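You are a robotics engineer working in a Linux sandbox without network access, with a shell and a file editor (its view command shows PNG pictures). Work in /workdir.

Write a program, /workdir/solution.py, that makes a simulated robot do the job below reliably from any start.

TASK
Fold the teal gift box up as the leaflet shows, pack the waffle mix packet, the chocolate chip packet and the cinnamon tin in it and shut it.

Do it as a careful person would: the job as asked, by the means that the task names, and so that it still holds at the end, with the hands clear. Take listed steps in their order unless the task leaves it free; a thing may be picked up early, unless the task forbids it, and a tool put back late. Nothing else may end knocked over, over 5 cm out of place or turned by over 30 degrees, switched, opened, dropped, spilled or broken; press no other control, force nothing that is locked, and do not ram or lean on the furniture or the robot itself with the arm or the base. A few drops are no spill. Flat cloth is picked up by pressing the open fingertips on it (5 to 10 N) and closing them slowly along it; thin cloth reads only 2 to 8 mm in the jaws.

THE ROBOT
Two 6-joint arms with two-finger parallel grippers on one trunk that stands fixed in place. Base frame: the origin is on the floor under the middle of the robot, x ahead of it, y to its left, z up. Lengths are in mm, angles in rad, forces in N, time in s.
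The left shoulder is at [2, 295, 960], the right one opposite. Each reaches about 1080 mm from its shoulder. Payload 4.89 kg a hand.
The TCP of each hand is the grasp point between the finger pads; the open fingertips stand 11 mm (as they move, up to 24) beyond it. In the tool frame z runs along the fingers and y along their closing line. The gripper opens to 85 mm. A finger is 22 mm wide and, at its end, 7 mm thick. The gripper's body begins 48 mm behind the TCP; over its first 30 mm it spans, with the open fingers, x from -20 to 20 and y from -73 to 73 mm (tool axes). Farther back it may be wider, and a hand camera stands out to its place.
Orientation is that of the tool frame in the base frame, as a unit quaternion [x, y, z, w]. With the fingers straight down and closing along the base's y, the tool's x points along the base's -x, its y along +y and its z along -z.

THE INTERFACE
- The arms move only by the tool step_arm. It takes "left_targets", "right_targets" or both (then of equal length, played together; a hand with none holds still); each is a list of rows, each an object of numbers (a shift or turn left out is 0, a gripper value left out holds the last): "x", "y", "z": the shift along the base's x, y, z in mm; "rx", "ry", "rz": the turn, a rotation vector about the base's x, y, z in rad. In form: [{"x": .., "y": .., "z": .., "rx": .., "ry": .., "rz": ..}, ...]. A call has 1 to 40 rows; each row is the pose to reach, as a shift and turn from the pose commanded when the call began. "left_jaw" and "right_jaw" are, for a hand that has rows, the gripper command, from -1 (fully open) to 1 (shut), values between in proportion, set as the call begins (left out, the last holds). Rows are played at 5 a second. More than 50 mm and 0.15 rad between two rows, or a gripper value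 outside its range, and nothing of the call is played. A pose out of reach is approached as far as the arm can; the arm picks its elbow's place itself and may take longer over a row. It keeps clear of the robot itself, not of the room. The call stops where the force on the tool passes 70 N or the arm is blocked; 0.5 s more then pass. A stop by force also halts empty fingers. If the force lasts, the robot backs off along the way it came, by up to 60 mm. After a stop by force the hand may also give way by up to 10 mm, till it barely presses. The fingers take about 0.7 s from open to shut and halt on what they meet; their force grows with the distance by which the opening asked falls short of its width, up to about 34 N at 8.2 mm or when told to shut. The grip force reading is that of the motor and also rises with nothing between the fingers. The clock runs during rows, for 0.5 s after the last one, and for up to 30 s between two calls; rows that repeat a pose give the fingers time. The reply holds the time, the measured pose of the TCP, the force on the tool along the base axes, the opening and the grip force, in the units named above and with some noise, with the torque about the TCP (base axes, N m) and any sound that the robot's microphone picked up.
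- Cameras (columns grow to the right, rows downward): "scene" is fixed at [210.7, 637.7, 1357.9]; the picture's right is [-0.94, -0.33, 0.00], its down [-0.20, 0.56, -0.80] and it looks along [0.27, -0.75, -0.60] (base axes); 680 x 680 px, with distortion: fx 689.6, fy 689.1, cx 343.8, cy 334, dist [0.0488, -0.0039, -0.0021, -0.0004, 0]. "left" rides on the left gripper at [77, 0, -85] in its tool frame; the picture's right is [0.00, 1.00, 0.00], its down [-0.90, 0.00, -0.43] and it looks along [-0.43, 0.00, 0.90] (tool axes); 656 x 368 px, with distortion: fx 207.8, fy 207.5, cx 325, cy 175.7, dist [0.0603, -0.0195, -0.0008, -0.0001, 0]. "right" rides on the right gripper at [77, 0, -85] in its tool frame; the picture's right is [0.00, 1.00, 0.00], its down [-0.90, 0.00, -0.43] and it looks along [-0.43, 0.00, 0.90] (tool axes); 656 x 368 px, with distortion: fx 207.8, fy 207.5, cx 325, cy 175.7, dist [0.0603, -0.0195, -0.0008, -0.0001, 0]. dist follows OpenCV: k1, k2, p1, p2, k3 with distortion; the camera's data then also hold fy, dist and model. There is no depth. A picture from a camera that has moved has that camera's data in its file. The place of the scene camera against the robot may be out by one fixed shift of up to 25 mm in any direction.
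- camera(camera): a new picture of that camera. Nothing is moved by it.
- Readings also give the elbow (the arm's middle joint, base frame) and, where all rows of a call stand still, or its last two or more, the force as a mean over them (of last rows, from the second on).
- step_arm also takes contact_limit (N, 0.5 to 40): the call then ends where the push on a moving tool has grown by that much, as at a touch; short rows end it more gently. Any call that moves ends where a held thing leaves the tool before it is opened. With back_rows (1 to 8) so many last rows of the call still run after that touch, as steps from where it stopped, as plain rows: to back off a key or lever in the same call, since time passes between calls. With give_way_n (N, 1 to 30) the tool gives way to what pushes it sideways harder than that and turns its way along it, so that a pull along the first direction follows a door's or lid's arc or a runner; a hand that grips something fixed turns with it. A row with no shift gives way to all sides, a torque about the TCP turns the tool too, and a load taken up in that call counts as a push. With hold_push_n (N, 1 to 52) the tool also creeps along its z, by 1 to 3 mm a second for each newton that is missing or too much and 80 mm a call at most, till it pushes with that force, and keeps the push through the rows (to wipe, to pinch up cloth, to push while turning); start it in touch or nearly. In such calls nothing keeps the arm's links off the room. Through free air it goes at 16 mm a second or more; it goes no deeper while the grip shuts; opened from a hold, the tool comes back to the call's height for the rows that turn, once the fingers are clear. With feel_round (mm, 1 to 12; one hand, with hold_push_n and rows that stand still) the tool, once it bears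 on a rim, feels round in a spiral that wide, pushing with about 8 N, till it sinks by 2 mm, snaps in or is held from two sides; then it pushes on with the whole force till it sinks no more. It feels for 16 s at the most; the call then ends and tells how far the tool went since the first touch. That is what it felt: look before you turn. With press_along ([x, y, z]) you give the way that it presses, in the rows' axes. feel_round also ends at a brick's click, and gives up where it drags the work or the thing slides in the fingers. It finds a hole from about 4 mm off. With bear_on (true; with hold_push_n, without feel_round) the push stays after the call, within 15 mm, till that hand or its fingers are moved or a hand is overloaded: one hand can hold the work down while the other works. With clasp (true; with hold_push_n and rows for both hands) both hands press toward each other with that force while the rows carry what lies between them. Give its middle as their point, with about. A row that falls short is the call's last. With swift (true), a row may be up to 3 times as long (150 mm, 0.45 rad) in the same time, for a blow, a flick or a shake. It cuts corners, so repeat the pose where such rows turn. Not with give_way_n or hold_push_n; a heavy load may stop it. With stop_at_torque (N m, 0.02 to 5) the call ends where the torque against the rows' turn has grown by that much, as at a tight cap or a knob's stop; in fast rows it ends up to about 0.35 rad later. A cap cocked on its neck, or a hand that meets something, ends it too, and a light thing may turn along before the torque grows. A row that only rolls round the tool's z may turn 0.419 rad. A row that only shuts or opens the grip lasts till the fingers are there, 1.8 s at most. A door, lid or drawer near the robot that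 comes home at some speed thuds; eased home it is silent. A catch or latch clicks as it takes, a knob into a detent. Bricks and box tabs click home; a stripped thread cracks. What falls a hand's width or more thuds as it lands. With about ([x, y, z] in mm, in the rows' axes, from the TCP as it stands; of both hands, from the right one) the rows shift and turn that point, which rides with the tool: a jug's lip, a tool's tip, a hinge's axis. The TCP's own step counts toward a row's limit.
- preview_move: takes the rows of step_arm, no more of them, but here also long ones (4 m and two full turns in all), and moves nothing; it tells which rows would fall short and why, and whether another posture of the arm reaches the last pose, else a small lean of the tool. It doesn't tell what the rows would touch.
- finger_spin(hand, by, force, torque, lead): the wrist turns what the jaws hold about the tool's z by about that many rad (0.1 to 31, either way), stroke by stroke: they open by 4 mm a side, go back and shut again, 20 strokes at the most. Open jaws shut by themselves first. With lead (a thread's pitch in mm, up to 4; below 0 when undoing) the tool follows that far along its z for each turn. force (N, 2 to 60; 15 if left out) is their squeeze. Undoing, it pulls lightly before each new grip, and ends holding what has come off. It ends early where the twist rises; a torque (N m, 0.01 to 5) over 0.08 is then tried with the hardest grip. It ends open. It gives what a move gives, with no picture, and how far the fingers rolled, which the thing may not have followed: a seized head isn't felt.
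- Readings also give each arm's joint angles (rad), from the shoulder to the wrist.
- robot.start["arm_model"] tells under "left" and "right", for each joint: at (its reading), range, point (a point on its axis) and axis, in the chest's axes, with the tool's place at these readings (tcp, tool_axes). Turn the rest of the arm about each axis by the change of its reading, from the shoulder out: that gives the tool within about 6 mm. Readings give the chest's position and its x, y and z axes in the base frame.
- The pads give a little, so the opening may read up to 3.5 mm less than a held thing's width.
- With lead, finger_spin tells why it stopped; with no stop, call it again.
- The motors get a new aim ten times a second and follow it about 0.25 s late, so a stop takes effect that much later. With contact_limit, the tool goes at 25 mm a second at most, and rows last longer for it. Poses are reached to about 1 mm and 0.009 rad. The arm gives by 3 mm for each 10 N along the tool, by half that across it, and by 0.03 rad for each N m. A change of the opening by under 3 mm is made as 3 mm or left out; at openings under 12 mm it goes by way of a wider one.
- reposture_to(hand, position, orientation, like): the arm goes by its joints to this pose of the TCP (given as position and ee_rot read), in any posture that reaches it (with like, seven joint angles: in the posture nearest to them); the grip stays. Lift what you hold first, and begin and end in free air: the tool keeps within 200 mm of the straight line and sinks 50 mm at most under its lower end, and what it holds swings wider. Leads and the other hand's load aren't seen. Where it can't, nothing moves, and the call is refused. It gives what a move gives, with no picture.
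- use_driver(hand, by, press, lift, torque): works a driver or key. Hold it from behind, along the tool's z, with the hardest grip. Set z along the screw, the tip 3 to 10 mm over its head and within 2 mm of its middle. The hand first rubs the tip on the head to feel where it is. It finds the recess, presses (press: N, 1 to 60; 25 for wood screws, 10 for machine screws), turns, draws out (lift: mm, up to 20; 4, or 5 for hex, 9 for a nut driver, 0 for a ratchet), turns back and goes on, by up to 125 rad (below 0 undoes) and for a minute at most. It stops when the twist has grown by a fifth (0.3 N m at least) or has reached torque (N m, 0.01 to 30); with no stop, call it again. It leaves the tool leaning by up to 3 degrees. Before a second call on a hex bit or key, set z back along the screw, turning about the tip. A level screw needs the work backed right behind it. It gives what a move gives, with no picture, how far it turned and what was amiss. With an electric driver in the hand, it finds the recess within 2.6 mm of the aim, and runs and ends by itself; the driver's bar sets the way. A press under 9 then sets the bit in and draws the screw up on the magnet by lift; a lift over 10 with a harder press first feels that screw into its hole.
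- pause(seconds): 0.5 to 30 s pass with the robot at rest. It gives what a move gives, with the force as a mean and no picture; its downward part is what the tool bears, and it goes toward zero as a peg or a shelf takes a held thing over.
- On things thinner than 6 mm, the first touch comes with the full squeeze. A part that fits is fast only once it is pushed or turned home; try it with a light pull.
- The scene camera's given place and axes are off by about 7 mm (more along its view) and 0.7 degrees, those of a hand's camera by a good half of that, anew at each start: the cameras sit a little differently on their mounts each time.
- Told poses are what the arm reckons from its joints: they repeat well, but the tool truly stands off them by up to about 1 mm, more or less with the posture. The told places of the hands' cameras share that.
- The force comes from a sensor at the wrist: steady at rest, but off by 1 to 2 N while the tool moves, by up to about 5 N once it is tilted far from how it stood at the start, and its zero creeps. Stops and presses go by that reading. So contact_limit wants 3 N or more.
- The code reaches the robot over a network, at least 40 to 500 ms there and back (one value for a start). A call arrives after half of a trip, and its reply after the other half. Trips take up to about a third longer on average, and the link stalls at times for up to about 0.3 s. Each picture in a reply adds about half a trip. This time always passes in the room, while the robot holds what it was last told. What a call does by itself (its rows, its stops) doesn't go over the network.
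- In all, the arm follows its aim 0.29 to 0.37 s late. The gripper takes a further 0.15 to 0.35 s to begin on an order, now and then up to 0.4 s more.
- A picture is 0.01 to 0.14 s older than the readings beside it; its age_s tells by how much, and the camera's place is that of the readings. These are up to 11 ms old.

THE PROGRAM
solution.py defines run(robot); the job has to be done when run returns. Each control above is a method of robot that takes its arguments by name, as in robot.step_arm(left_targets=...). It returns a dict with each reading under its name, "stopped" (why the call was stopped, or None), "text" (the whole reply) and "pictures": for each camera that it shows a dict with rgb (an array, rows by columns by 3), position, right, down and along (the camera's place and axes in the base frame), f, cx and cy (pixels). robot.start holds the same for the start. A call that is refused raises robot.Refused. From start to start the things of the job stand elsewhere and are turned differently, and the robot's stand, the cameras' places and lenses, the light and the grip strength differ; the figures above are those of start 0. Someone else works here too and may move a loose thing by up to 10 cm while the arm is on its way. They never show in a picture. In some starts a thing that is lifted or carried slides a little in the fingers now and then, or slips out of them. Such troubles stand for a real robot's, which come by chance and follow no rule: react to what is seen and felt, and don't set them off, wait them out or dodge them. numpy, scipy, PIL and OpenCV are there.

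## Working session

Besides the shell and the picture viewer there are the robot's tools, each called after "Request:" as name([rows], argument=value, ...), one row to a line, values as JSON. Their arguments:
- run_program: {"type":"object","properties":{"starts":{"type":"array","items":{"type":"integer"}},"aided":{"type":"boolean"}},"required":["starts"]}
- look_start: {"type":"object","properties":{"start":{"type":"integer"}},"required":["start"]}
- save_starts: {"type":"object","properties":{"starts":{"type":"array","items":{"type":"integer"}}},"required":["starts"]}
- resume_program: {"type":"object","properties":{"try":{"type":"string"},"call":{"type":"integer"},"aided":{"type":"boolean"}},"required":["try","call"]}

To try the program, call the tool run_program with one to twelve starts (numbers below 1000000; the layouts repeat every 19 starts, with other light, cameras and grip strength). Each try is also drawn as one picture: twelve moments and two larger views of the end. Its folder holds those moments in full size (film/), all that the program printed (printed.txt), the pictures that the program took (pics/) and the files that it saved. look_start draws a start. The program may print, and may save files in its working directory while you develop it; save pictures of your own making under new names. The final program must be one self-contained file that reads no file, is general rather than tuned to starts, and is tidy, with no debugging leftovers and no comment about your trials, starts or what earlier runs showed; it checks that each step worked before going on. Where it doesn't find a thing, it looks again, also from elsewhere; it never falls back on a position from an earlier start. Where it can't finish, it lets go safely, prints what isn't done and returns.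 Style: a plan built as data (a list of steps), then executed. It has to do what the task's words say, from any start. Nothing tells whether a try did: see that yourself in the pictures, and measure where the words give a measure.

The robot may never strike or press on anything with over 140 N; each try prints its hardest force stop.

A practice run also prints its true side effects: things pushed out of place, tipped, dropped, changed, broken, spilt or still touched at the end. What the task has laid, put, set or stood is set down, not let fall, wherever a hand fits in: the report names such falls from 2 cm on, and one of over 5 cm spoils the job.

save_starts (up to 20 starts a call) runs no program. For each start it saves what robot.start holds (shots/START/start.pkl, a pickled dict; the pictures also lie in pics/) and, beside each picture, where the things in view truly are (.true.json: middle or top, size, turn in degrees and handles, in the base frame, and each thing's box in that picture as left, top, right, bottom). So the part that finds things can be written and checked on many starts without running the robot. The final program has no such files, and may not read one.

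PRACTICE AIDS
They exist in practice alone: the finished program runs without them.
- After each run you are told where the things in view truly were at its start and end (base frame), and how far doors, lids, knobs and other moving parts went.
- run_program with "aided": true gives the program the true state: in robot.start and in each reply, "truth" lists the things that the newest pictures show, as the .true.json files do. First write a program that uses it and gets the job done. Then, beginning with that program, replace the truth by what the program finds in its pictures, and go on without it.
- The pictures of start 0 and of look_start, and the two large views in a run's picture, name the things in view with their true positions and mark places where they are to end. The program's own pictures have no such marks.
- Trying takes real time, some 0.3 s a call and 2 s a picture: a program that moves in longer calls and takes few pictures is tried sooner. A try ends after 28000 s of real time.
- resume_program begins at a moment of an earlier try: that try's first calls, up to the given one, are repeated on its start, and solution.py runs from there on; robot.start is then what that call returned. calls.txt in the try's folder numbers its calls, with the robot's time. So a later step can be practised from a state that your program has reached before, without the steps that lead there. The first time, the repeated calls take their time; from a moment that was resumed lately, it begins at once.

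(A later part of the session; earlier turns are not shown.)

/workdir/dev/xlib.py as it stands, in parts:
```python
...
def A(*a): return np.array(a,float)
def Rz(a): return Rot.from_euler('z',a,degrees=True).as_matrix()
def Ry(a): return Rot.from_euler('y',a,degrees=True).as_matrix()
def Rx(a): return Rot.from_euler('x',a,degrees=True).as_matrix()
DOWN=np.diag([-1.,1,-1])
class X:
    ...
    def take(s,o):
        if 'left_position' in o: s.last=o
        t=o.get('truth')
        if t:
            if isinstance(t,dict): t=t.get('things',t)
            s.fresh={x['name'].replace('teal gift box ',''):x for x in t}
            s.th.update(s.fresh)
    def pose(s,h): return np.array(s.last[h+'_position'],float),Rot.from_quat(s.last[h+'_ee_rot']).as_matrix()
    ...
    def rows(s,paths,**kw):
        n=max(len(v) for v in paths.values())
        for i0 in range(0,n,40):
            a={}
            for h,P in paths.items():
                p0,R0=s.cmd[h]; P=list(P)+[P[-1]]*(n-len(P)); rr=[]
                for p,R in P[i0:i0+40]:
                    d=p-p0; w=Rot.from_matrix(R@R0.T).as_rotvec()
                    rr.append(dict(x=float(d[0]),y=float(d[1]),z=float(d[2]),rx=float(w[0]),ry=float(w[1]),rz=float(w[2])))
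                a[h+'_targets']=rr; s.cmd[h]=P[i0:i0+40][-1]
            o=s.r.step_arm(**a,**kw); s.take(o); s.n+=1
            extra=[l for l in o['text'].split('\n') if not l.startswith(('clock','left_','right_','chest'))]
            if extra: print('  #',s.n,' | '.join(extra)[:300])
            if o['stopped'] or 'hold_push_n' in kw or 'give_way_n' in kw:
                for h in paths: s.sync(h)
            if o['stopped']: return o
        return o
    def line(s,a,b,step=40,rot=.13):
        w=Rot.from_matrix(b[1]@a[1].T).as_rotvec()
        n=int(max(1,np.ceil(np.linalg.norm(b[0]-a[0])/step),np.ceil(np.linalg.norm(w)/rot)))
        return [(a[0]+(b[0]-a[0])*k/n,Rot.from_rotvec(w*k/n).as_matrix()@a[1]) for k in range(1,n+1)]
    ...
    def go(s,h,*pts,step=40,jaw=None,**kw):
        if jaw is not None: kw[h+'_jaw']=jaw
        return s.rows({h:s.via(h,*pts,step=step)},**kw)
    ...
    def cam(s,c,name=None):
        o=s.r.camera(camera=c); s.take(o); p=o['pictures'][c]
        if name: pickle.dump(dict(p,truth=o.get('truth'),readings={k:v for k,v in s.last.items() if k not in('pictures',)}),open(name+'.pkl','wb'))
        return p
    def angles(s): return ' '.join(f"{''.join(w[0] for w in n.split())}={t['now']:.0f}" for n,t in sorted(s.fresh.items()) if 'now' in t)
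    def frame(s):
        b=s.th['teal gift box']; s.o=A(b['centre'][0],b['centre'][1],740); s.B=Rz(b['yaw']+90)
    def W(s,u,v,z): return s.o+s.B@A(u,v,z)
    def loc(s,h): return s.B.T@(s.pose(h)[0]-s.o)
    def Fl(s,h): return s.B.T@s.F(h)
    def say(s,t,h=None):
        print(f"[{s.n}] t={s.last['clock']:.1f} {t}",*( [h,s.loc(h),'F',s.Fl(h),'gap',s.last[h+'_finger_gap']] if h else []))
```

View /workdir/tmp/v.png

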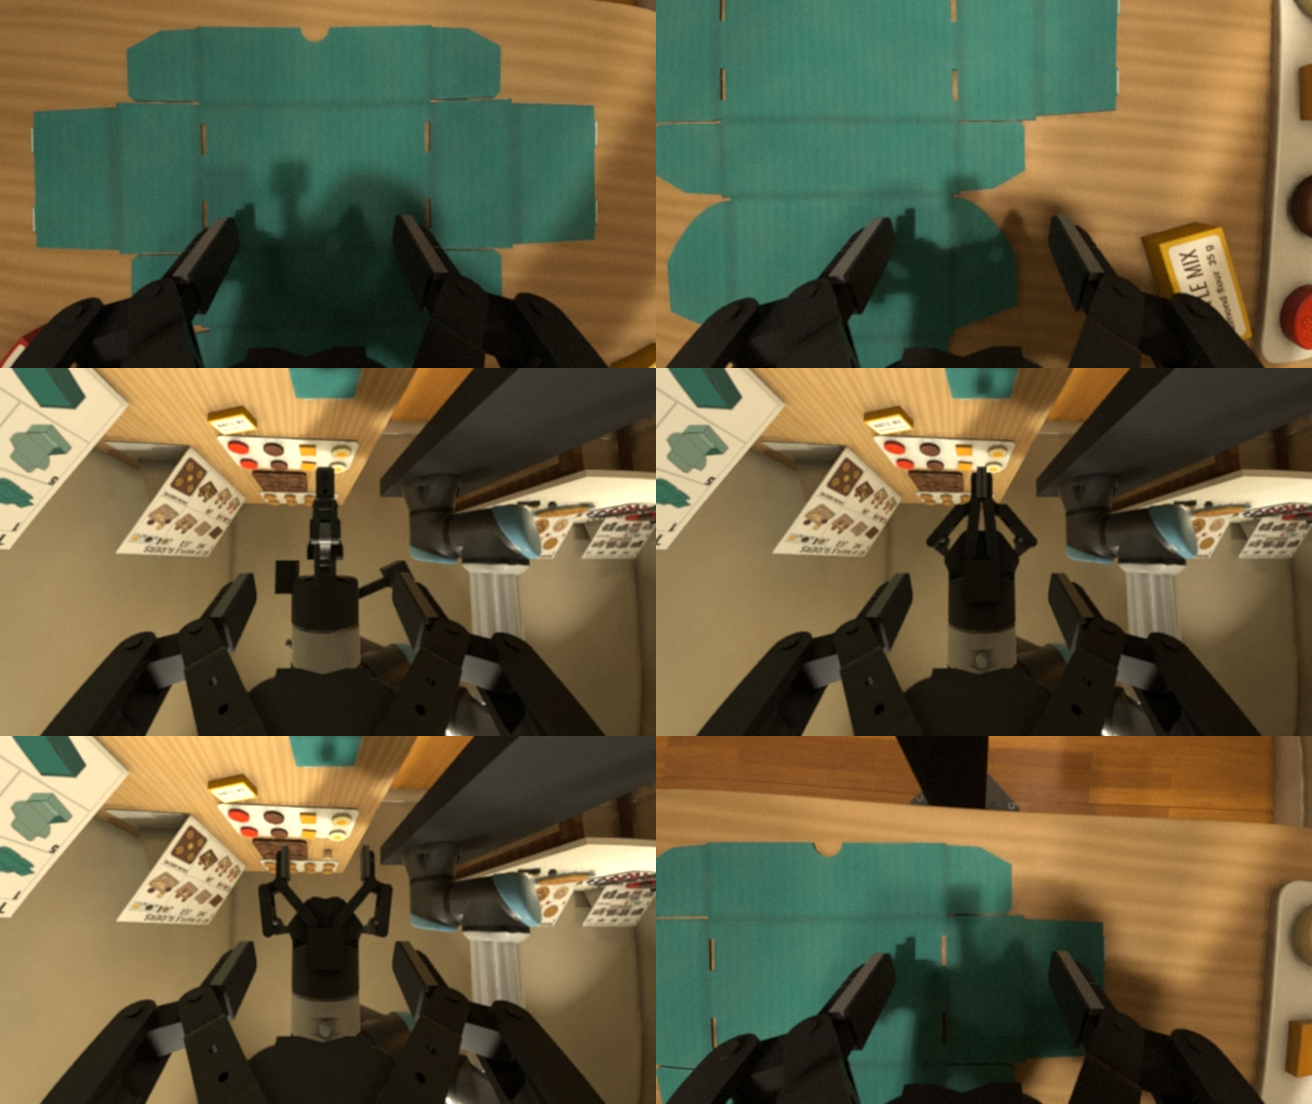

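```bash
cd /workdir; cat > dev/viz.py <<'E'
import pickle,numpy as np,cv2,json,glob,os
def proj(p,P):
    d=P-np.array(p['position']); x=d@np.array(p['right']); y=d@np.array(p['down']); z=d@np.array(p['along'])
    z=np.where(z>1,z,np.nan)
    x=x/z;y=y/z;k1,k2,p1,p2,k3=p['dist'];r=x*x+y*y;s=1+k1*r+k2*r*r+k3*r**3
    s=np.where(r<3.6,s,np.nan)
    return np.stack([p['f']*(x*s+2*p1*x*y+p2*(r+2*x*x))+p['cx'],p['fy']*(y*s+p1*(r+2*y*y)+2*p2*x*y)+p['cy']],-1)
def rect(p,o,ex,ey,xr,yr,s=2,grid=20):
    xs=np.arange(xr[0],xr[1],1/s); ys=np.arange(yr[0],yr[1],1/s)
    P=o+xs[None,:,None]*ex+ys[:,None,None]*ey
    q=np.nan_to_num(proj(p,P),nan=-99).astype(np.float32)
    im=cv2.remap(np.ascontiguousarray(p['rgb'][...,::-1]),q[...,0],q[...,1],cv2.INTER_CUBIC)
    if grid:
        ov=im.copy()
        for a in range(int(np.ceil(xr[0]/grid))*grid,xr[1],grid):
            cv2.line(ov,(int((a-xr[0])*s),0),(int((a-xr[0])*s),im.shape[0]),(255,255,255),1); cv2.putText(im,str(a),(int((a-xr[0])*s)+1,10),0,.33,(0,255,255),1);cv2.putText(ov,str(a),(int((a-xr[0])*s)+1,10),0,.33,(0,255,255),1)
        for a in range(int(np.ceil(yr[0]/grid))*grid,yr[1],grid):
            cv2.line(ov,(0,int((a-yr[0])*s)),(im.shape[1],int((a-yr[0])*s)),(255,255,255),1); cv2.putText(im,str(a),(0,int((a-yr[0])*s)-1),0,.33,(0,255,255),1);cv2.putText(ov,str(a),(0,int((a-yr[0])*s)-1),0,.33,(0,255,255),1)
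        im=cv2.addWeighted(im,.75,ov,.25,0)
    return im
def load(f):
    if f.endswith('.pkl'): return pickle.load(open(f,'rb'))
    p=json.load(open(f[:-4]+'.json')); p['rgb']=cv2.imread(f)[...,::-1]; return p
E
cat > tmp/r.py <<'E'
import sys; sys.path.insert(0,'dev')
from viz import *
from scipy.spatial.transform import Rotation as Rot
a=np.radians(4); ex=np.array([np.cos(a),np.sin(a),0]); ey=np.array([-np.sin(a),np.cos(a),0]); o=np.array([397,-23,742.])
d='runs/002_start2/'
i1=rect(load(d+'top0.pkl'),o,ey,ex,(0,230),(-130,70),3)
i2=rect(load(d+'top4.pkl'),o,ey,ex,(-80,150),(50,250),3)
i3=rect(load('shots/2/pics/000_scene.png'),o,ey,ex,(-115,115),(100,300),3)
ims=[]
for n,ax in(('g0',0),('g1',1),('g2',1)):
    p=load(d+n+'.pkl'); r=p['readings']; R=Rot.from_quat(r['left_ee_rot']).as_matrix()
    im=rect(p,np.array(r['left_position']),R[:,ax],R[:,2],(-110,110),(-200,40),3)
    ims.append(np.clip(im*1.0,0,255).astype(np.uint8))
cv2.imwrite('tmp/v.png',np.hstack([i1,i2,i3])); cv2.imwrite('tmp/v2.png',np.hstack(ims))
E
python3 tmp/r.py
```

```text
(no output)
```

View /workdir/tmp/v.png

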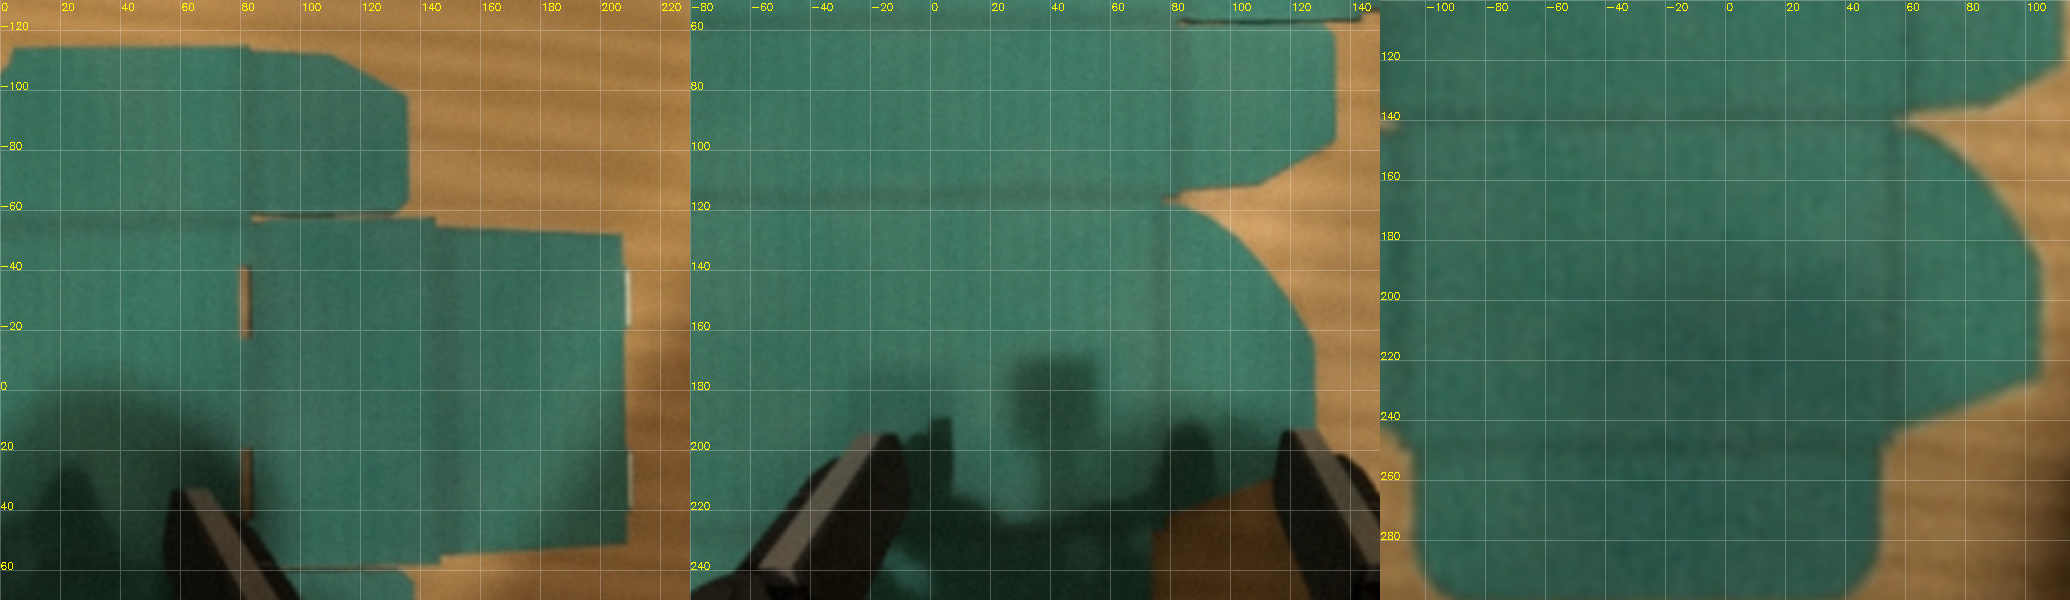

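View /workdir/tmp/v2.png

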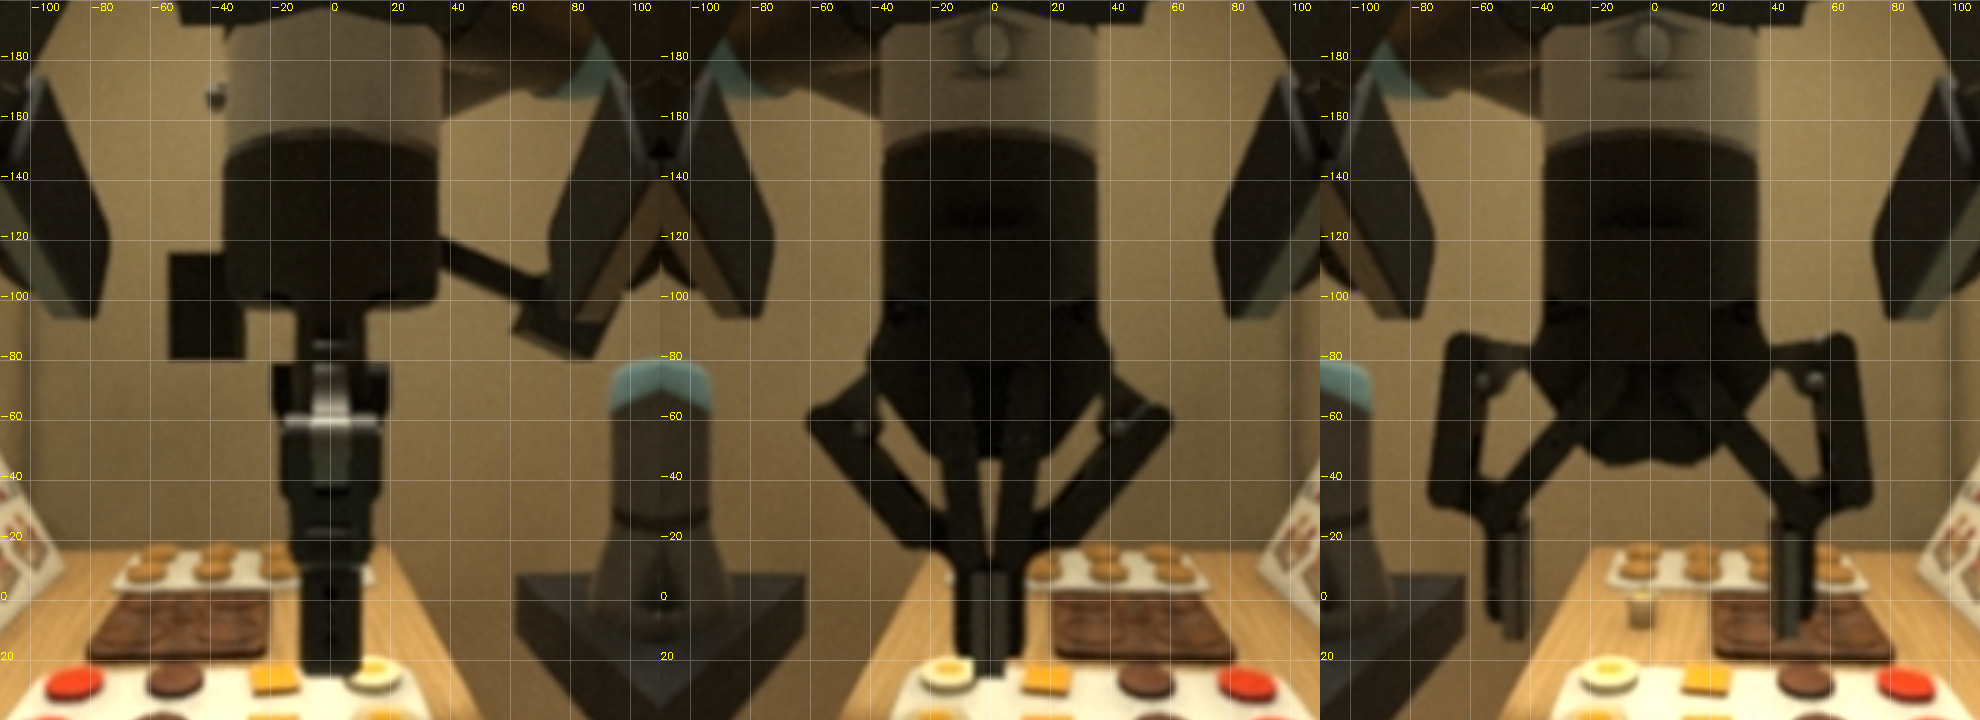

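```bash
cd /workdir
sed -i "s/not l.startswith(('clock','left_','right_','chest'))/not l.startswith(('clock','left_','right_','chest','left joints','right joints'))/" dev/xlib.py
cat >> dev/xlib.py <<'E'
    def tip(s,u,v,z,R,off=(0,0,24)):
        R=s.B@R; return (s.W(u,v,z)-R@A(*off),R)
    def tiploc(s,h,off=(0,0,24)):
        p,R=s.pose(h); return s.B.T@(p+R@A(*off)-s.o)
    def rest(s,t=0.5): s.take(s.r.pause(seconds=t))
    def mF(s,h): return s.B.T@np.array(s.last.get(h+'_mean force',s.last[h+'_ft_force']))
    def shift(s,h,*d,**kw): return s.go(h,s.cmd[h][0]+s.B@A(*d),**kw)
E
cat > dev/e2.py <<'E'
def run(robot):
    x=X(robot); x.cam('scene'); x.frame()
    RL=Rx(-30)@DOWN
    x.go('left',x.tip(30,60,200,RL),x.tip(30,60,20,RL),jaw=1)
    x.go('left',x.tip(30,60,-5,RL),contact_limit=4,step=3); x.say('hold','left')
    x.shift('left',0,0,-5); x.rest(); x.say('hold','left')
    RR=Rz(90)@DOWN
    x.go('right',x.tip(-126,-45,200,RR),x.tip(-126,-45,15,RR),jaw=1)
    x.go('right',x.tip(-126,-45,-5,RR),contact_limit=4,step=3); x.say('table','right')
    z0=x.tiploc('right')[2]+0.3*x.Fl('right')[2]
    x.go('right',x.tip(-126,-45,z0+0.3,RR)); x.rest(); x.say('hover','right')
    x.go('right',x.tip(-115,-45,z0+0.3,RR),contact_limit=4,step=1); x.say('edge','right')
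    u0=x.B.T@(x.cmd['right'][0]-x.o); print(u0); u0=u0[0]+0.5
    x.go('right',x.tip(u0,-45,z0+0.3,RR)); x.rest(); x.say('edge','right')
    L=58
    for a0,a1 in((0,4),(4,10),(10,20),(20,35),(35,55)):
        P=[x.tip(u0+L*(1-np.cos(t)),-45,z0+L*np.sin(t),RR) for t in np.radians(np.linspace(a0,a1,5)[1:])]
        x.rows({'right':P}); x.rest(); x.cam('scene'); x.say(f'a={a1} '+x.angles(),'right')
    x.cam('right'); print(x.angles()); x.cam('left'); print(x.angles())
E
cat dev/xlib.py dev/e2.py > solution.py
```

```text
(no output)
```

Request:
run_program(starts=[2], aided=true)

```text
start 2: the program ran to its end; ended at 36 s after 29 calls; force stops 0; side effects: gift is still touched; picture: runs/003_start2/film.png
truly, at the start (base frame, mm): teal gift box middle [397.0, -23.0, 741.0], turned -86.0 degrees; waffle mix packet middle [560.0, 249.0, 749.0], turned -160.0 degrees; teal gift box inside top [401.0, -23.0, 742.0], turned -86.0 degrees; chocolate chip packet middle [558.0, -232.0, 748.0], turned -42.0 degrees; cinnamon tin middle [704.0, -275.0, 748.0], turned -114.0 degrees; gift box leaflet middle [801.0, 7.0, 873.0], turned -96.0 degrees; teal gift box left lid wing middle [559.0, 92.0, 741.0], turned to 0.0 degrees (shut 90.0, open 0.0); teal gift box tuck flap middle [646.0, -6.0, 741.0], turned to -0.0 degrees (shut 90.0, open 0.0); teal gift box lid middle [565.0, -12.0, 741.0], turned to -0.0 degrees (shut 90.0, open 0.0); teal gift box left back ear middle [472.0, 95.0, 741.0], turned to 0.0 degrees (shut 90.0, open 0.0); tomato slice middle [580.0, 340.0, 752.0], turned -87.0 degrees; sausage patty middle [498.0, 341.0, 753.0], turned -87.0 degrees; teal gift box back wall middle [481.0, -17.0, 741.0], turned to -0.0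 degrees (shut 90.0, open 0.0); teal gift box left wall top middle [386.0, 128.0, 741.0], turned to 0.0 degrees (shut 90.0, open 0.0); teal gift box left inner wall middle [384.0, 158.0, 741.0], turned to 0.0 degrees (shut 90.0, open 0.0); teal gift box left outer wall middle [388.0, 96.0, 741.0], turned to -0.0 degrees (shut 90.0, open 0.0)
truly, at the end (base frame, mm): teal gift box middle [401.0, -23.0, 741.0], turned -85.0 degrees; waffle mix packet middle [560.0, 249.0, 749.0], turned -160.0 degrees; teal gift box inside top [405.0, -23.0, 742.0], turned -85.0 degrees; chocolate chip packet middle [558.0, -232.0, 748.0], turned -42.0 degrees; cinnamon tin middle [704.0, -275.0, 748.0], turned -114.0 degrees; teal gift box left outer wall middle [389.0, 96.0, 741.0], turned to 0.0 degrees (shut 90.0, open 0.0); teal gift box left back ear middle [473.0, 97.0, 741.0], turned to 0.0 degrees (shut 90.0, open 0.0); teal gift box front wall middle [316.0, -31.0, 742.0], turned to 1.2 degrees (shut 90.0, open 0.0); teal gift box left wall top middle [386.0, 128.0, 741.0], turned to -0.0 degrees (shut 90.0, open 0.0); teal gift box back wall middle [485.0, -15.0, 741.0], turned to -0.0 degrees (shut 90.0, open 0.0); teal gift box right front ear middle [328.0, -143.0, 742.0], turned to 0.0 degrees (shut 90.0, open 0.0); teal gift box left inner wall middle [383.0, 158.0, 741.0], turned to -0.0 degrees (shut 90.0, open 0.0); teal gift box left front ear middle [307.0, 82.0, 742.0], turned to 0.0 degrees (shut 90.0, open 0.0); teal gift box right outer wall middle [412.0, -142.0, 741.0], turned to 0.0 degrees (shut 90.0, open 0.0); teal gift box left lid wing middle [561.0, 97.0, 741.0], turned to 0.0 degrees (shut 90.0, open 0.0); teal gift box lid middle [569.0, -7.0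, 741.0], turned to 0.0 degrees (shut 90.0, open 0.0)
truly, parts that move: teal gift box left lid wing turns from 90 (shut) to 0 (open) degrees: 0 at the start, 0 to 0 on the way, 0 at the end; teal gift box tuck flap turns from 90 (shut) to 0 (open) degrees: -0 at the start, -0 to -0 on the way, -0 at the end; teal gift box lid turns from 90 (shut) to 0 (open) degrees: -0 at the start, -0 to -0 on the way, 0 at the end; teal gift box left back ear turns from 90 (shut) to 0 (open) degrees: 0 at the start, 0 to 0 on the way, 0 at the end; teal gift box back wall turns from 90 (shut) to 0 (open) degrees: -0 at the start, -0 to -0 on the way, -0 at the end; teal gift box left wall top turns from 90 (shut) to 0 (open) degrees: 0 at the start, 0 to 0 on the way, -0 at the end; teal gift box left inner wall turns from 90 (shut) to 0 (open) degrees: 0 at the start, 0 to 0 on the way, -0 at the end; teal gift box left outer wall turns from 90 (shut) to 0 (open) degrees: -0 at the start, -0 to -0 on the way, 0 at the end
  # 2 stopped in row 8 (left hand): the force on the tool changed by as much as was asked; the commanded pose now lies on the row's line, as far along as the tool got
[2] t=5.6 hold left [30.  72.  24.4] F [-1.2  0.2  2.6] gap 0.0
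[3] t=7.7 hold left [30.  72.2 23.6] F [-2.6  1.3 12. ] gap 0.0
  # 5 stopped in row 7 (right hand): the force on the tool changed by as much as was asked; the commanded pose now lies on the row's line, as far along as the tool got
[5] t=14.4 table right [-126.7  -45.1   24.2] F [ 0.5 -0.2  1.4] gap 0.0
[6] t=16.5 hover right [-125.9  -44.7   24.3] F [ 0.6 -0.3  0.9] gap 0.0
[7] t=19.6 edge right [-115.3  -45.1   24.9] F [-1.9 -1.2  1. ] gap 0.0
[-115.   -45.    24.9]
[8] t=21.8 edge right [-114.9  -45.    24.8] F [-2.  -1.4  0.4] gap 0.0
[9] t=24.4 a=4 bw=-0 fw=1 lbe=0 lfe=0 liw=-0 llw=0 low=0 lwt=-0 l=0 rfe=0 row=0 right [-114.1  -45.    28.6] F [-0.  -0.4  0.3] gap 0.0
[10] t=27.2 a=10 bw=-0 fw=1 lbe=0 lfe=0 liw=-0 llw=0 low=0 lwt=-0 l=0 rfe=0 row=0 right [-113.5  -44.6   33.9] F [-0.1  0.1 -0.2] gap 0.0
[11] t=30.1 a=20 bw=-0 fw=1 lbe=0 lfe=0 liw=-0 llw=0 low=0 lwt=-0 l=0 rfe=0 row=0 right [-110.6  -44.2   44. ] F [ 0.5 -0.2 -0.4] gap 0.0
[12] t=32.9 a=35 bw=-0 fw=1 lbe=0 lfe=0 liw=-0 llw=0 low=0 lwt=-0 l=0 rfe=0 row=0 right [-103.5  -44.8   57.4] F [ 0.4 -0.1  0.2] gap 0.0
[13] t=35.8 a=55 bw=-0 fw=1 lbe=0 lfe=0 liw=-0 llw=0 low=0 lwt=-0 l=0 rfe=0 row=0 rwt=-0 right [-89.2 -44.8  71.9] F [ 0.3 -0.1  0. ] gap 0.0
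bw=-0 fw=1 lbe=0 lfe=0 liw=-0 llw=0 low=0 lwt=-0 l=0 rfe=0 row=0
bw=-0 fw=1 lbe=0 lfe=0 liw=-0 llw=0 low=0 lwt=-0 l=0 rfe=0 row=0
```

```bash
cd /workdir; cat > dev/e2.py <<'E'
def run(robot):
    x=X(robot); x.cam('scene'); x.frame()
    RL=Ry(20)@Rz(180)@DOWN
    RL=Ry(20)@DOWN
    O=(0,0,11)
    x.go('left',x.tip(40,0,200,RL,O),x.tip(40,0,20,RL,O),jaw=-1)
    x.go('left',x.tip(40,0,-5,RL,O),contact_limit=4,step=3); x.say('hold','left')
    x.shift('left',0,0,-9); x.rest(); x.say('hold','left')
    RR=Rz(90)@DOWN
    V=-25
    x.go('right',x.tip(-126,V,200,RR),x.tip(-126,V,15,RR),jaw=1)
    x.go('right',x.tip(-126,V,-5,RR),contact_limit=4,step=3); x.say('table','right')
    z0=x.tiploc('right')[2]+0.3*x.Fl('right')[2]-0.3
    x.go('right',x.tip(-126,V,z0,RR)); x.rest(); x.say('hover','right')
    x.go('right',x.tip(-115,V,z0,RR),contact_limit=5,step=1); x.say('edge','right')
    u0=x.B.T@(x.cmd['right'][0]-x.o); print(u0); u0=u0[0]+0.5
    x.go('right',x.tip(u0,V,z0,RR)); x.rest(); x.say('edge','right')
    L=58
    for a0,a1 in((0,4),(4,10),(10,20),(20,35),(35,55)):
        P=[x.tip(u0+L*(1-np.cos(t)),V,z0+L*np.sin(t),RR) for t in np.radians(np.linspace(a0,a1,5)[1:])]
        x.rows({'right':P}); x.rest(); x.cam('right'); x.say(f'a={a1} '+x.angles(),'right')
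    x.cam('scene'); print(x.angles())
E
cat dev/xlib.py dev/e2.py > solution.py
```

```text
(no output)
```

Request:
run_program(starts=[2], aided=true)

```text
start 2: the program ran to its end; ended at 36 s after 28 calls; force stops 0; side effects: gift is still touched; picture: runs/004_start2/film.png
truly, at the start (base frame, mm): teal gift box middle [397.0, -23.0, 741.0], turned -86.0 degrees; waffle mix packet middle [560.0, 249.0, 749.0], turned -160.0 degrees; teal gift box inside top [401.0, -23.0, 742.0], turned -86.0 degrees; chocolate chip packet middle [558.0, -232.0, 748.0], turned -42.0 degrees; cinnamon tin middle [704.0, -275.0, 748.0], turned -114.0 degrees; gift box leaflet middle [801.0, 7.0, 873.0], turned -96.0 degrees; teal gift box left lid wing middle [559.0, 92.0, 741.0], turned to 0.0 degrees (shut 90.0, open 0.0); teal gift box tuck flap middle [646.0, -6.0, 741.0], turned to -0.0 degrees (shut 90.0, open 0.0); teal gift box lid middle [565.0, -12.0, 741.0], turned to -0.0 degrees (shut 90.0, open 0.0); teal gift box left back ear middle [472.0, 95.0, 741.0], turned to 0.0 degrees (shut 90.0, open 0.0); tomato slice middle [580.0, 340.0, 752.0], turned -87.0 degrees; sausage patty middle [498.0, 341.0, 753.0], turned -87.0 degrees; teal gift box back wall middle [481.0, -17.0, 741.0], turned to -0.0 degrees (shut 90.0, open 0.0); teal gift box left wall top middle [386.0, 128.0, 741.0], turned to 0.0 degrees (shut 90.0, open 0.0); teal gift box left inner wall middle [384.0, 158.0, 741.0], turned to 0.0 degrees (shut 90.0, open 0.0); teal gift box left outer wall middle [388.0, 96.0, 741.0], turned to -0.0 degrees (shut 90.0, open 0.0)
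truly, at the end (base frame, mm): teal gift box middle [402.0, -23.0, 741.0], turned -86.0 degrees; waffle mix packet middle [560.0, 249.0, 749.0], turned -160.0 degrees; teal gift box inside top [406.0, -23.0, 742.0], turned -86.0 degrees; chocolate chip packet middle [558.0, -232.0, 748.0], turned -42.0 degrees; cinnamon tin middle [704.0, -275.0, 748.0], turned -114.0 degrees; teal gift box back wall middle [487.0, -17.0, 741.0], turned to -0.0 degrees (shut 90.0, open 0.0); teal gift box front wall middle [318.0, -29.0, 741.0], turned to 0.3 degrees (shut 90.0, open 0.0); teal gift box right front ear middle [327.0, -142.0, 741.0], turned to 0.0 degrees (shut 90.0, open 0.0); teal gift box left back ear middle [477.0, 96.0, 741.0], turned to 0.0 degrees (shut 90.0, open 0.0); teal gift box right back ear middle [493.0, -130.0, 741.0], turned to 0.0 degrees (shut 90.0, open 0.0); teal gift box left outer wall middle [393.0, 96.0, 741.0], turned to -0.0 degrees (shut 90.0, open 0.0); teal gift box right outer wall middle [411.0, -143.0, 741.0], turned to 0.0 degrees (shut 90.0, open 0.0); teal gift box lid middle [570.0, -11.0, 741.0], turned to 0.0 degrees (shut 90.0, open 0.0); teal gift box left front ear middle [311.0, 83.0, 741.0], turned to 0.0 degrees (shut 90.0, open 0.0); teal gift box left wall top middle [391.0, 128.0, 741.0], turned to 0.0 degrees (shut 90.0, open 0.0); teal gift box right wall top middle [413.0, -174.0, 741.0], turned to -0.0 degrees (shut 90.0, open 0.0)
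truly, parts that move: teal gift box left lid wing turns from 90 (shut) to 0 (open) degrees: 0 at the start, 0 to 0 on the way, 0 at the end; teal gift box tuck flap turns from 90 (shut) to 0 (open) degrees: -0 at the start, -0 to -0 on the way, -0 at the end; teal gift box lid turns from 90 (shut) to 0 (open) degrees: -0 at the start, -0 to -0 on the way, 0 at the end; teal gift box left back ear turns from 90 (shut) to 0 (open) degrees: 0 at the start, 0 to 0 on the way, 0 at the end; teal gift box back wall turns from 90 (shut) to 0 (open) degrees: -0 at the start, -0 to -0 on the way, -0 at the end; teal gift box left wall top turns from 90 (shut) to 0 (open) degrees: 0 at the start, 0 to 0 on the way, 0 at the end; teal gift box left inner wall turns from 90 (shut) to 0 (open) degrees: 0 at the start, 0 to 0 on the way, 0 at the end; teal gift box left outer wall turns from 90 (shut) to 0 (open) degrees: -0 at the start, -0 to -0 on the way, -0 at the end
  # 2 stopped in row 8 (left hand): the force on the tool changed by as much as was asked; the commanded pose now lies on the row's line, as far along as the tool got
[2] t=5.5 hold left [43.8 -0.2 15.5] F [ 0.5 -0.3  2. ] gap 85.3
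[3] t=7.5 hold left [43.6 -0.  15. ] F [-5.7  3.7 24.6] gap 85.7
  # 5 stopped in row 7 (right hand): the force on the tool changed by as much as was asked; the commanded pose now lies on the row's line, as far along as the tool got
[5] t=14.4 table right [-125.8  -25.    24.2] F [ 0.4 -0.5  1. ] gap 0.0
[6] t=16.4 hover right [-125.9  -25.    24.2] F [ 0.5 -0.5  0.6] gap 0.0
[7] t=19.6 edge right [-116.   -24.9   24.2] F [-2.6 -0.5  0.3] gap 0.0
[-115.   -25.    24.2]
[8] t=21.7 edge right [-115.   -25.3   24.4] F [-2.2 -0.   0.3] gap 0.0
[9] t=24.4 a=4 bw=0 fw=0 lbe=0 lfe=0 low=0 lwt=0 l=-0 rbe=0 rfe=0 row=0 rwt=-0 right [-114.1  -24.7   28.1] F [-0.2 -0.1  0.3] gap 0.0
[10] t=27.1 a=10 bw=0 fw=0 lbe=0 lfe=0 low=-0 lwt=0 l=-0 rbe=0 rfe=0 row=0 rwt=-0 right [-113.5  -24.6   34. ] F [ 0.1 -0.4 -0.3] gap 0.0
[11] t=30.0 a=20 bw=-0 fw=0 lbe=0 lfe=0 low=-0 lwt=0 l=0 rbe=0 rfe=0 row=0 rwt=-0 right [-111.2  -24.6   43.6] F [ 0.3 -0.2 -0.2] gap 0.0
[12] t=32.8 a=35 bw=-0 fw=0 lbe=0 lfe=0 low=-0 lwt=0 l=0 rbe=0 rfe=0 row=0 rwt=-0 right [-104.1  -24.9   57. ] F [ 0.2 -0.   0.1] gap 0.0
[13] t=35.6 a=55 bw=-0 fw=0 lbe=0 lfe=0 low=-0 lwt=0 l=0 rbe=0 rfe=0 row=0 rwt=-0 right [-89.9 -24.7  71.2] F [-0.4 -0.4  0.4] gap 0.0
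bw=-0 fw=0 lbe=0 lfe=0 low=-0 lwt=0 l=0 rbe=0 rfe=0 row=0 rwt=-0
```

```bash
cd /workdir; cat >> dev/xlib.py <<'E'
    def box(s):
        b=s.th['teal gift box']; return s.B.T@(A(*b['centre'])-s.o),b['yaw'],b.get('tilt')
    def touch(s,h,u,v,R,off=(0,0,24),z=12,jaw=None,high=80):
        s.go(h,s.tip(u,v,high,R,off),s.tip(u,v,z,R,off),jaw=jaw)
        s.go(h,s.tip(u,v,-6,R,off),contact_limit=3,step=3)
        return s.tiploc(h,off)[2]
E
sed -i "s/if extra: print('  #',s.n,' | '.join(extra)\[:300\])/extra=[('touch' if 'changed by as much' in l else l) for l in extra]\n            if extra and extra!=['touch']: print('  #',s.n,' | '.join(extra)[:300])/" dev/xlib.py
cat > dev/e2.py <<'E'
def run(robot):
    x=X(robot); x.cam('scene'); x.frame()
    x.go('right',A(520,-400,1000),jaw=1)
    x.touch('left',-130,170,DOWN,jaw=1); x.say('table','left')
    x.shift('left',0,0,-3); x.rest(); x.say('press','left')
    for k in range(2):
        x.shift('left',0,5,0,step=1); x.say('drag table','left')
    x.shift('left',0,0,80)
    x.touch('left',50,0,DOWN,jaw=1); x.say('card','left')
    for dz in(-3,-3,-4):
        x.shift('left',0,0,dz); x.rest(); x.say('press','left')
        for k in range(2):
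            x.shift('left',0,5,0,step=1); x.say('drag card','left')
        x.rest(); x.cam('scene'); print(x.box(),x.mF('left'))
    # push edge while held
    RR=Rz(90)@Rx(0)@DOWN
    RR=Ry(-12)@Rz(90)@DOWN
    z0=x.touch('right',-130,5,RR,jaw=1,high=150)
    x.go('right',x.tip(-123,5,z0+.2,RR),step=2)
    for k in range(6):
        x.shift('right',1.5,0,0); x.rest(); x.cam('scene'); print(x.loc('right'),x.mF('right'),x.loc('left'),x.mF('left'),x.box())
E
cat dev/xlib.py dev/e2.py > solution.py
```

```text
(no output)
```

Request:
run_program(starts=[2], aided=true)

```text
start 2: the program ran to its end; ended at 61 s after 50 calls; force stops 0; side effects: gift is still touched; gift front is still touched; picture: runs/005_start2/film.png
truly, at the start (base frame, mm): teal gift box middle [397.0, -23.0, 741.0], turned -86.0 degrees; waffle mix packet middle [560.0, 249.0, 749.0], turned -160.0 degrees; teal gift box inside top [401.0, -23.0, 742.0], turned -86.0 degrees; chocolate chip packet middle [558.0, -232.0, 748.0], turned -42.0 degrees; cinnamon tin middle [704.0, -275.0, 748.0], turned -114.0 degrees; gift box leaflet middle [801.0, 7.0, 873.0], turned -96.0 degrees; teal gift box left lid wing middle [559.0, 92.0, 741.0], turned to 0.0 degrees (shut 90.0, open 0.0); teal gift box tuck flap middle [646.0, -6.0, 741.0], turned to -0.0 degrees (shut 90.0, open 0.0); teal gift box lid middle [565.0, -12.0, 741.0], turned to -0.0 degrees (shut 90.0, open 0.0); teal gift box left back ear middle [472.0, 95.0, 741.0], turned to 0.0 degrees (shut 90.0, open 0.0); tomato slice middle [580.0, 340.0, 752.0], turned -87.0 degrees; sausage patty middle [498.0, 341.0, 753.0], turned -87.0 degrees; teal gift box back wall middle [481.0, -17.0, 741.0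], turned to -0.0 degrees (shut 90.0, open 0.0); teal gift box left wall top middle [386.0, 128.0, 741.0], turned to 0.0 degrees (shut 90.0, open 0.0); teal gift box left inner wall middle [384.0, 158.0, 741.0], turned to 0.0 degrees (shut 90.0, open 0.0); teal gift box left outer wall middle [388.0, 96.0, 741.0], turned to -0.0 degrees (shut 90.0, open 0.0)
truly, at the end (base frame, mm): teal gift box middle [398.0, -6.0, 741.0], turned -86.0 degrees; waffle mix packet middle [560.0, 249.0, 749.0], turned -160.0 degrees; teal gift box inside top [402.0, -6.0, 742.0], turned -86.0 degrees; chocolate chip packet middle [558.0, -232.0, 748.0], turned -42.0 degrees; cinnamon tin middle [704.0, -275.0, 748.0], turned -114.0 degrees; teal gift box back wall middle [483.0, 0.0, 741.0], turned to 0.0 degrees (shut 90.0, open 0.0); teal gift box front wall middle [314.0, -12.0, 741.0], turned to -0.0 degrees (shut 90.0, open 0.0); teal gift box right front ear middle [323.0, -124.0, 741.0], turned to 0.0 degrees (shut 90.0, open 0.0); teal gift box left back ear middle [474.0, 112.0, 741.0], turned to 0.0 degrees (shut 90.0, open 0.0); teal gift box lid middle [567.0, 6.0, 741.0], turned to -0.0 degrees (shut 90.0, open 0.0); teal gift box left outer wall middle [390.0, 114.0, 741.0], turned to 0.0 degrees (shut 90.0, open 0.0); teal gift box right back ear middle [489.0, -113.0, 741.0], turned to 0.0 degrees (shut 90.0, open 0.0); teal gift box left front ear middle [307.0, 101.0, 741.0], turned to 0.0 degrees (shut 90.0, open 0.0); teal gift box right outer wall middle [406.0, -126.0, 741.0], turned to 0.0 degrees (shut 90.0, open 0.0); teal gift box left lid wing middle [561.0, 110.0, 741.0], turned to 0.0 degrees (shut 90.0, open 0.0); teal gift box right lid wing middle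 [575.0, -98.0, 741.0], turned to 0.0 degrees (shut 90.0, open 0.0)
truly, parts that move: teal gift box left lid wing turns from 90 (shut) to 0 (open) degrees: 0 at the start, 0 to 0 on the way, 0 at the end; teal gift box tuck flap turns from 90 (shut) to 0 (open) degrees: -0 at the start, -0 to -0 on the way, -0 at the end; teal gift box lid turns from 90 (shut) to 0 (open) degrees: -0 at the start, -0 to -0 on the way, -0 at the end; teal gift box left back ear turns from 90 (shut) to 0 (open) degrees: 0 at the start, 0 to 0 on the way, 0 at the end; teal gift box back wall turns from 90 (shut) to 0 (open) degrees: -0 at the start, -0 to -0 on the way, 0 at the end; teal gift box left wall top turns from 90 (shut) to 0 (open) degrees: 0 at the start, 0 to 0 on the way, 0 at the end; teal gift box left inner wall turns from 90 (shut) to 0 (open) degrees: 0 at the start, 0 to 0 on the way, 0 at the end; teal gift box left outer wall turns from 90 (shut) to 0 (open) degrees: -0 at the start, -0 to -0 on the way, 0 at the end
[3] t=7.2 table left [-130.5  170.1   24.1] F [ 0.2 -0.1  1. ] gap 0.0
[4] t=9.3 press left [-130.6  170.1   24. ] F [-1.4  1.3 10. ] gap 0.0
[5] t=11.3 drag table left [-129.3  173.    23.9] F [-1.4 -4.7  8.5] gap 0.0
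[6] t=13.2 drag table left [-129.4  178.2   24.1] F [-0.  -4.4  8.3] gap 0.0
[9] t=18.9 card left [50.3  0.3 26. ] F [ 0.1 -0.   1.6] gap 0.0
[10] t=21.0 press left [50.3  0.3 25.9] F [-1.2  1.   8.4] gap 0.0
[11] t=22.8 drag card left [50.7  3.8 25.8] F [-1.7 -2.6  6.9] gap 0.0
[12] t=24.5 drag card left [50.5  8.2 25.8] F [-1.7 -2.6  6.8] gap 0.0
(array([0.3, 4. , 1. ]), -86.0, 0) [-1.8 -2.3  6.9]
[13] t=27.9 press left [50.4  8.3 25.7] F [-3.1 -2.9 14.1] gap 0.0
[14] t=29.7 drag card left [50.8 12.7 25.7] F [-1.4 -4.2 12.9] gap 0.0
[15] t=31.5 drag card left [51.3 17.3 25.5] F [-2.1 -4.3 12.4] gap 0.0
(array([ 0.7, 10. ,  1. ]), -86.0, 0) [-1.9 -4.3 12.5]
[16] t=34.8 press left [51.3 17.4 25.4] F [-5.  -4.4 22.4] gap 0.0
[17] t=36.6 drag card left [52.  20.6 25.7] F [-2.5 -8.9 21.4] gap 0.0
[18] t=38.4 drag card left [51.7 25.5 25.4] F [-1.7 -8.  21.9] gap 0.0
(array([ 1.2, 17. ,  1. ]), -86.0, 0) [-1.4 -7.7 21.9]
[-126.4    5.8   24.7] [-0.1  0.2  0.1] [51.6 25.6 25.7] [-0.3 -0.   1. ] (array([ 1.2, 17. ,  1. ]), -86.0, 0)
[-125.1    5.1   24.6] [-0.1  0.1  0.1] [51.6 25.6 25.7] [-0.3 -0.   1. ] (array([ 1.2, 17. ,  1. ]), -86.0, 0)
[-123.5    5.2   24.8] [-0.1  0.2 -0.1] [51.6 25.6 25.7] [-0.3 -0.   1. ] (array([ 1.2, 17. ,  1. ]), -86.0, 0)
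[-121.9    5.3   24.7] [-0.   0.2 -0.2] [51.6 25.6 25.7] [-0.3 -0.1  1. ] (array([ 1.2, 17. ,  1. ]), -86.0, 0)
[-121.     5.7   24.7] [-0.7 -0.1  0. ] [51.7 25.6 25.7] [-0.  -0.1  1. ] (array([ 1.2, 17. ,  1. ]), -86.0, 0)
[-118.7    5.3   24.9] [0.  0.1 0.4] [51.7 25.6 25.7] [ 0.1 -0.1  1.1] (array([ 2.2, 16.9,  1. ]), -86.0, 0)
```

```bash
cd /workdir; cat >> dev/xlib.py <<'E'
    def bear(s,h,n=25,rows=4):
        return s.rows({h:[s.cmd[h]]*rows},hold_push_n=n,bear_on=True)
E
cat > dev/e2.py <<'E'
def run(robot):
    x=X(robot); x.cam('scene'); x.frame()
    RL=Ry(20)@DOWN
    O=(0,0,11)
    x.touch('left',40,0,RL,O,jaw=-1,high=200)
    x.bear('left',30); x.say('hold','left')
    RR=Rz(90)@DOWN
    V=-25
    z0=x.touch('right',-126,V,RR,jaw=1,high=200)+0.1; x.say('table','right'); x.say('hold','left')
    x.go('right',x.tip(-126,V,z0,RR)); x.rest(); x.say('hover','right')
    x.go('right',x.tip(-115,V,z0,RR),contact_limit=5,step=1); x.say('edge','right'); x.say('hold','left')
    u0=x.B.T@(x.cmd['right'][0]-x.o); print(u0); u0=u0[0]+1
    x.go('right',x.tip(u0,V,z0,RR)); x.rest(); x.say('edge','right')
    L=58
    for a0,a1 in((0,4),(4,10),(10,20),(20,35),(35,55)):
        P=[x.tip(u0+L*(1-np.cos(t)),V,z0+L*np.sin(t),RR) for t in np.radians(np.linspace(a0,a1,5)[1:])]
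        x.rows({'right':P}); x.rest(); x.cam('right'); x.say(f'a={a1} '+x.angles(),'right')
    x.cam('scene'); print(x.angles(),x.box()); x.say('hold','left')
E
cat dev/xlib.py dev/e2.py > solution.py
```

```text
(no output)
```

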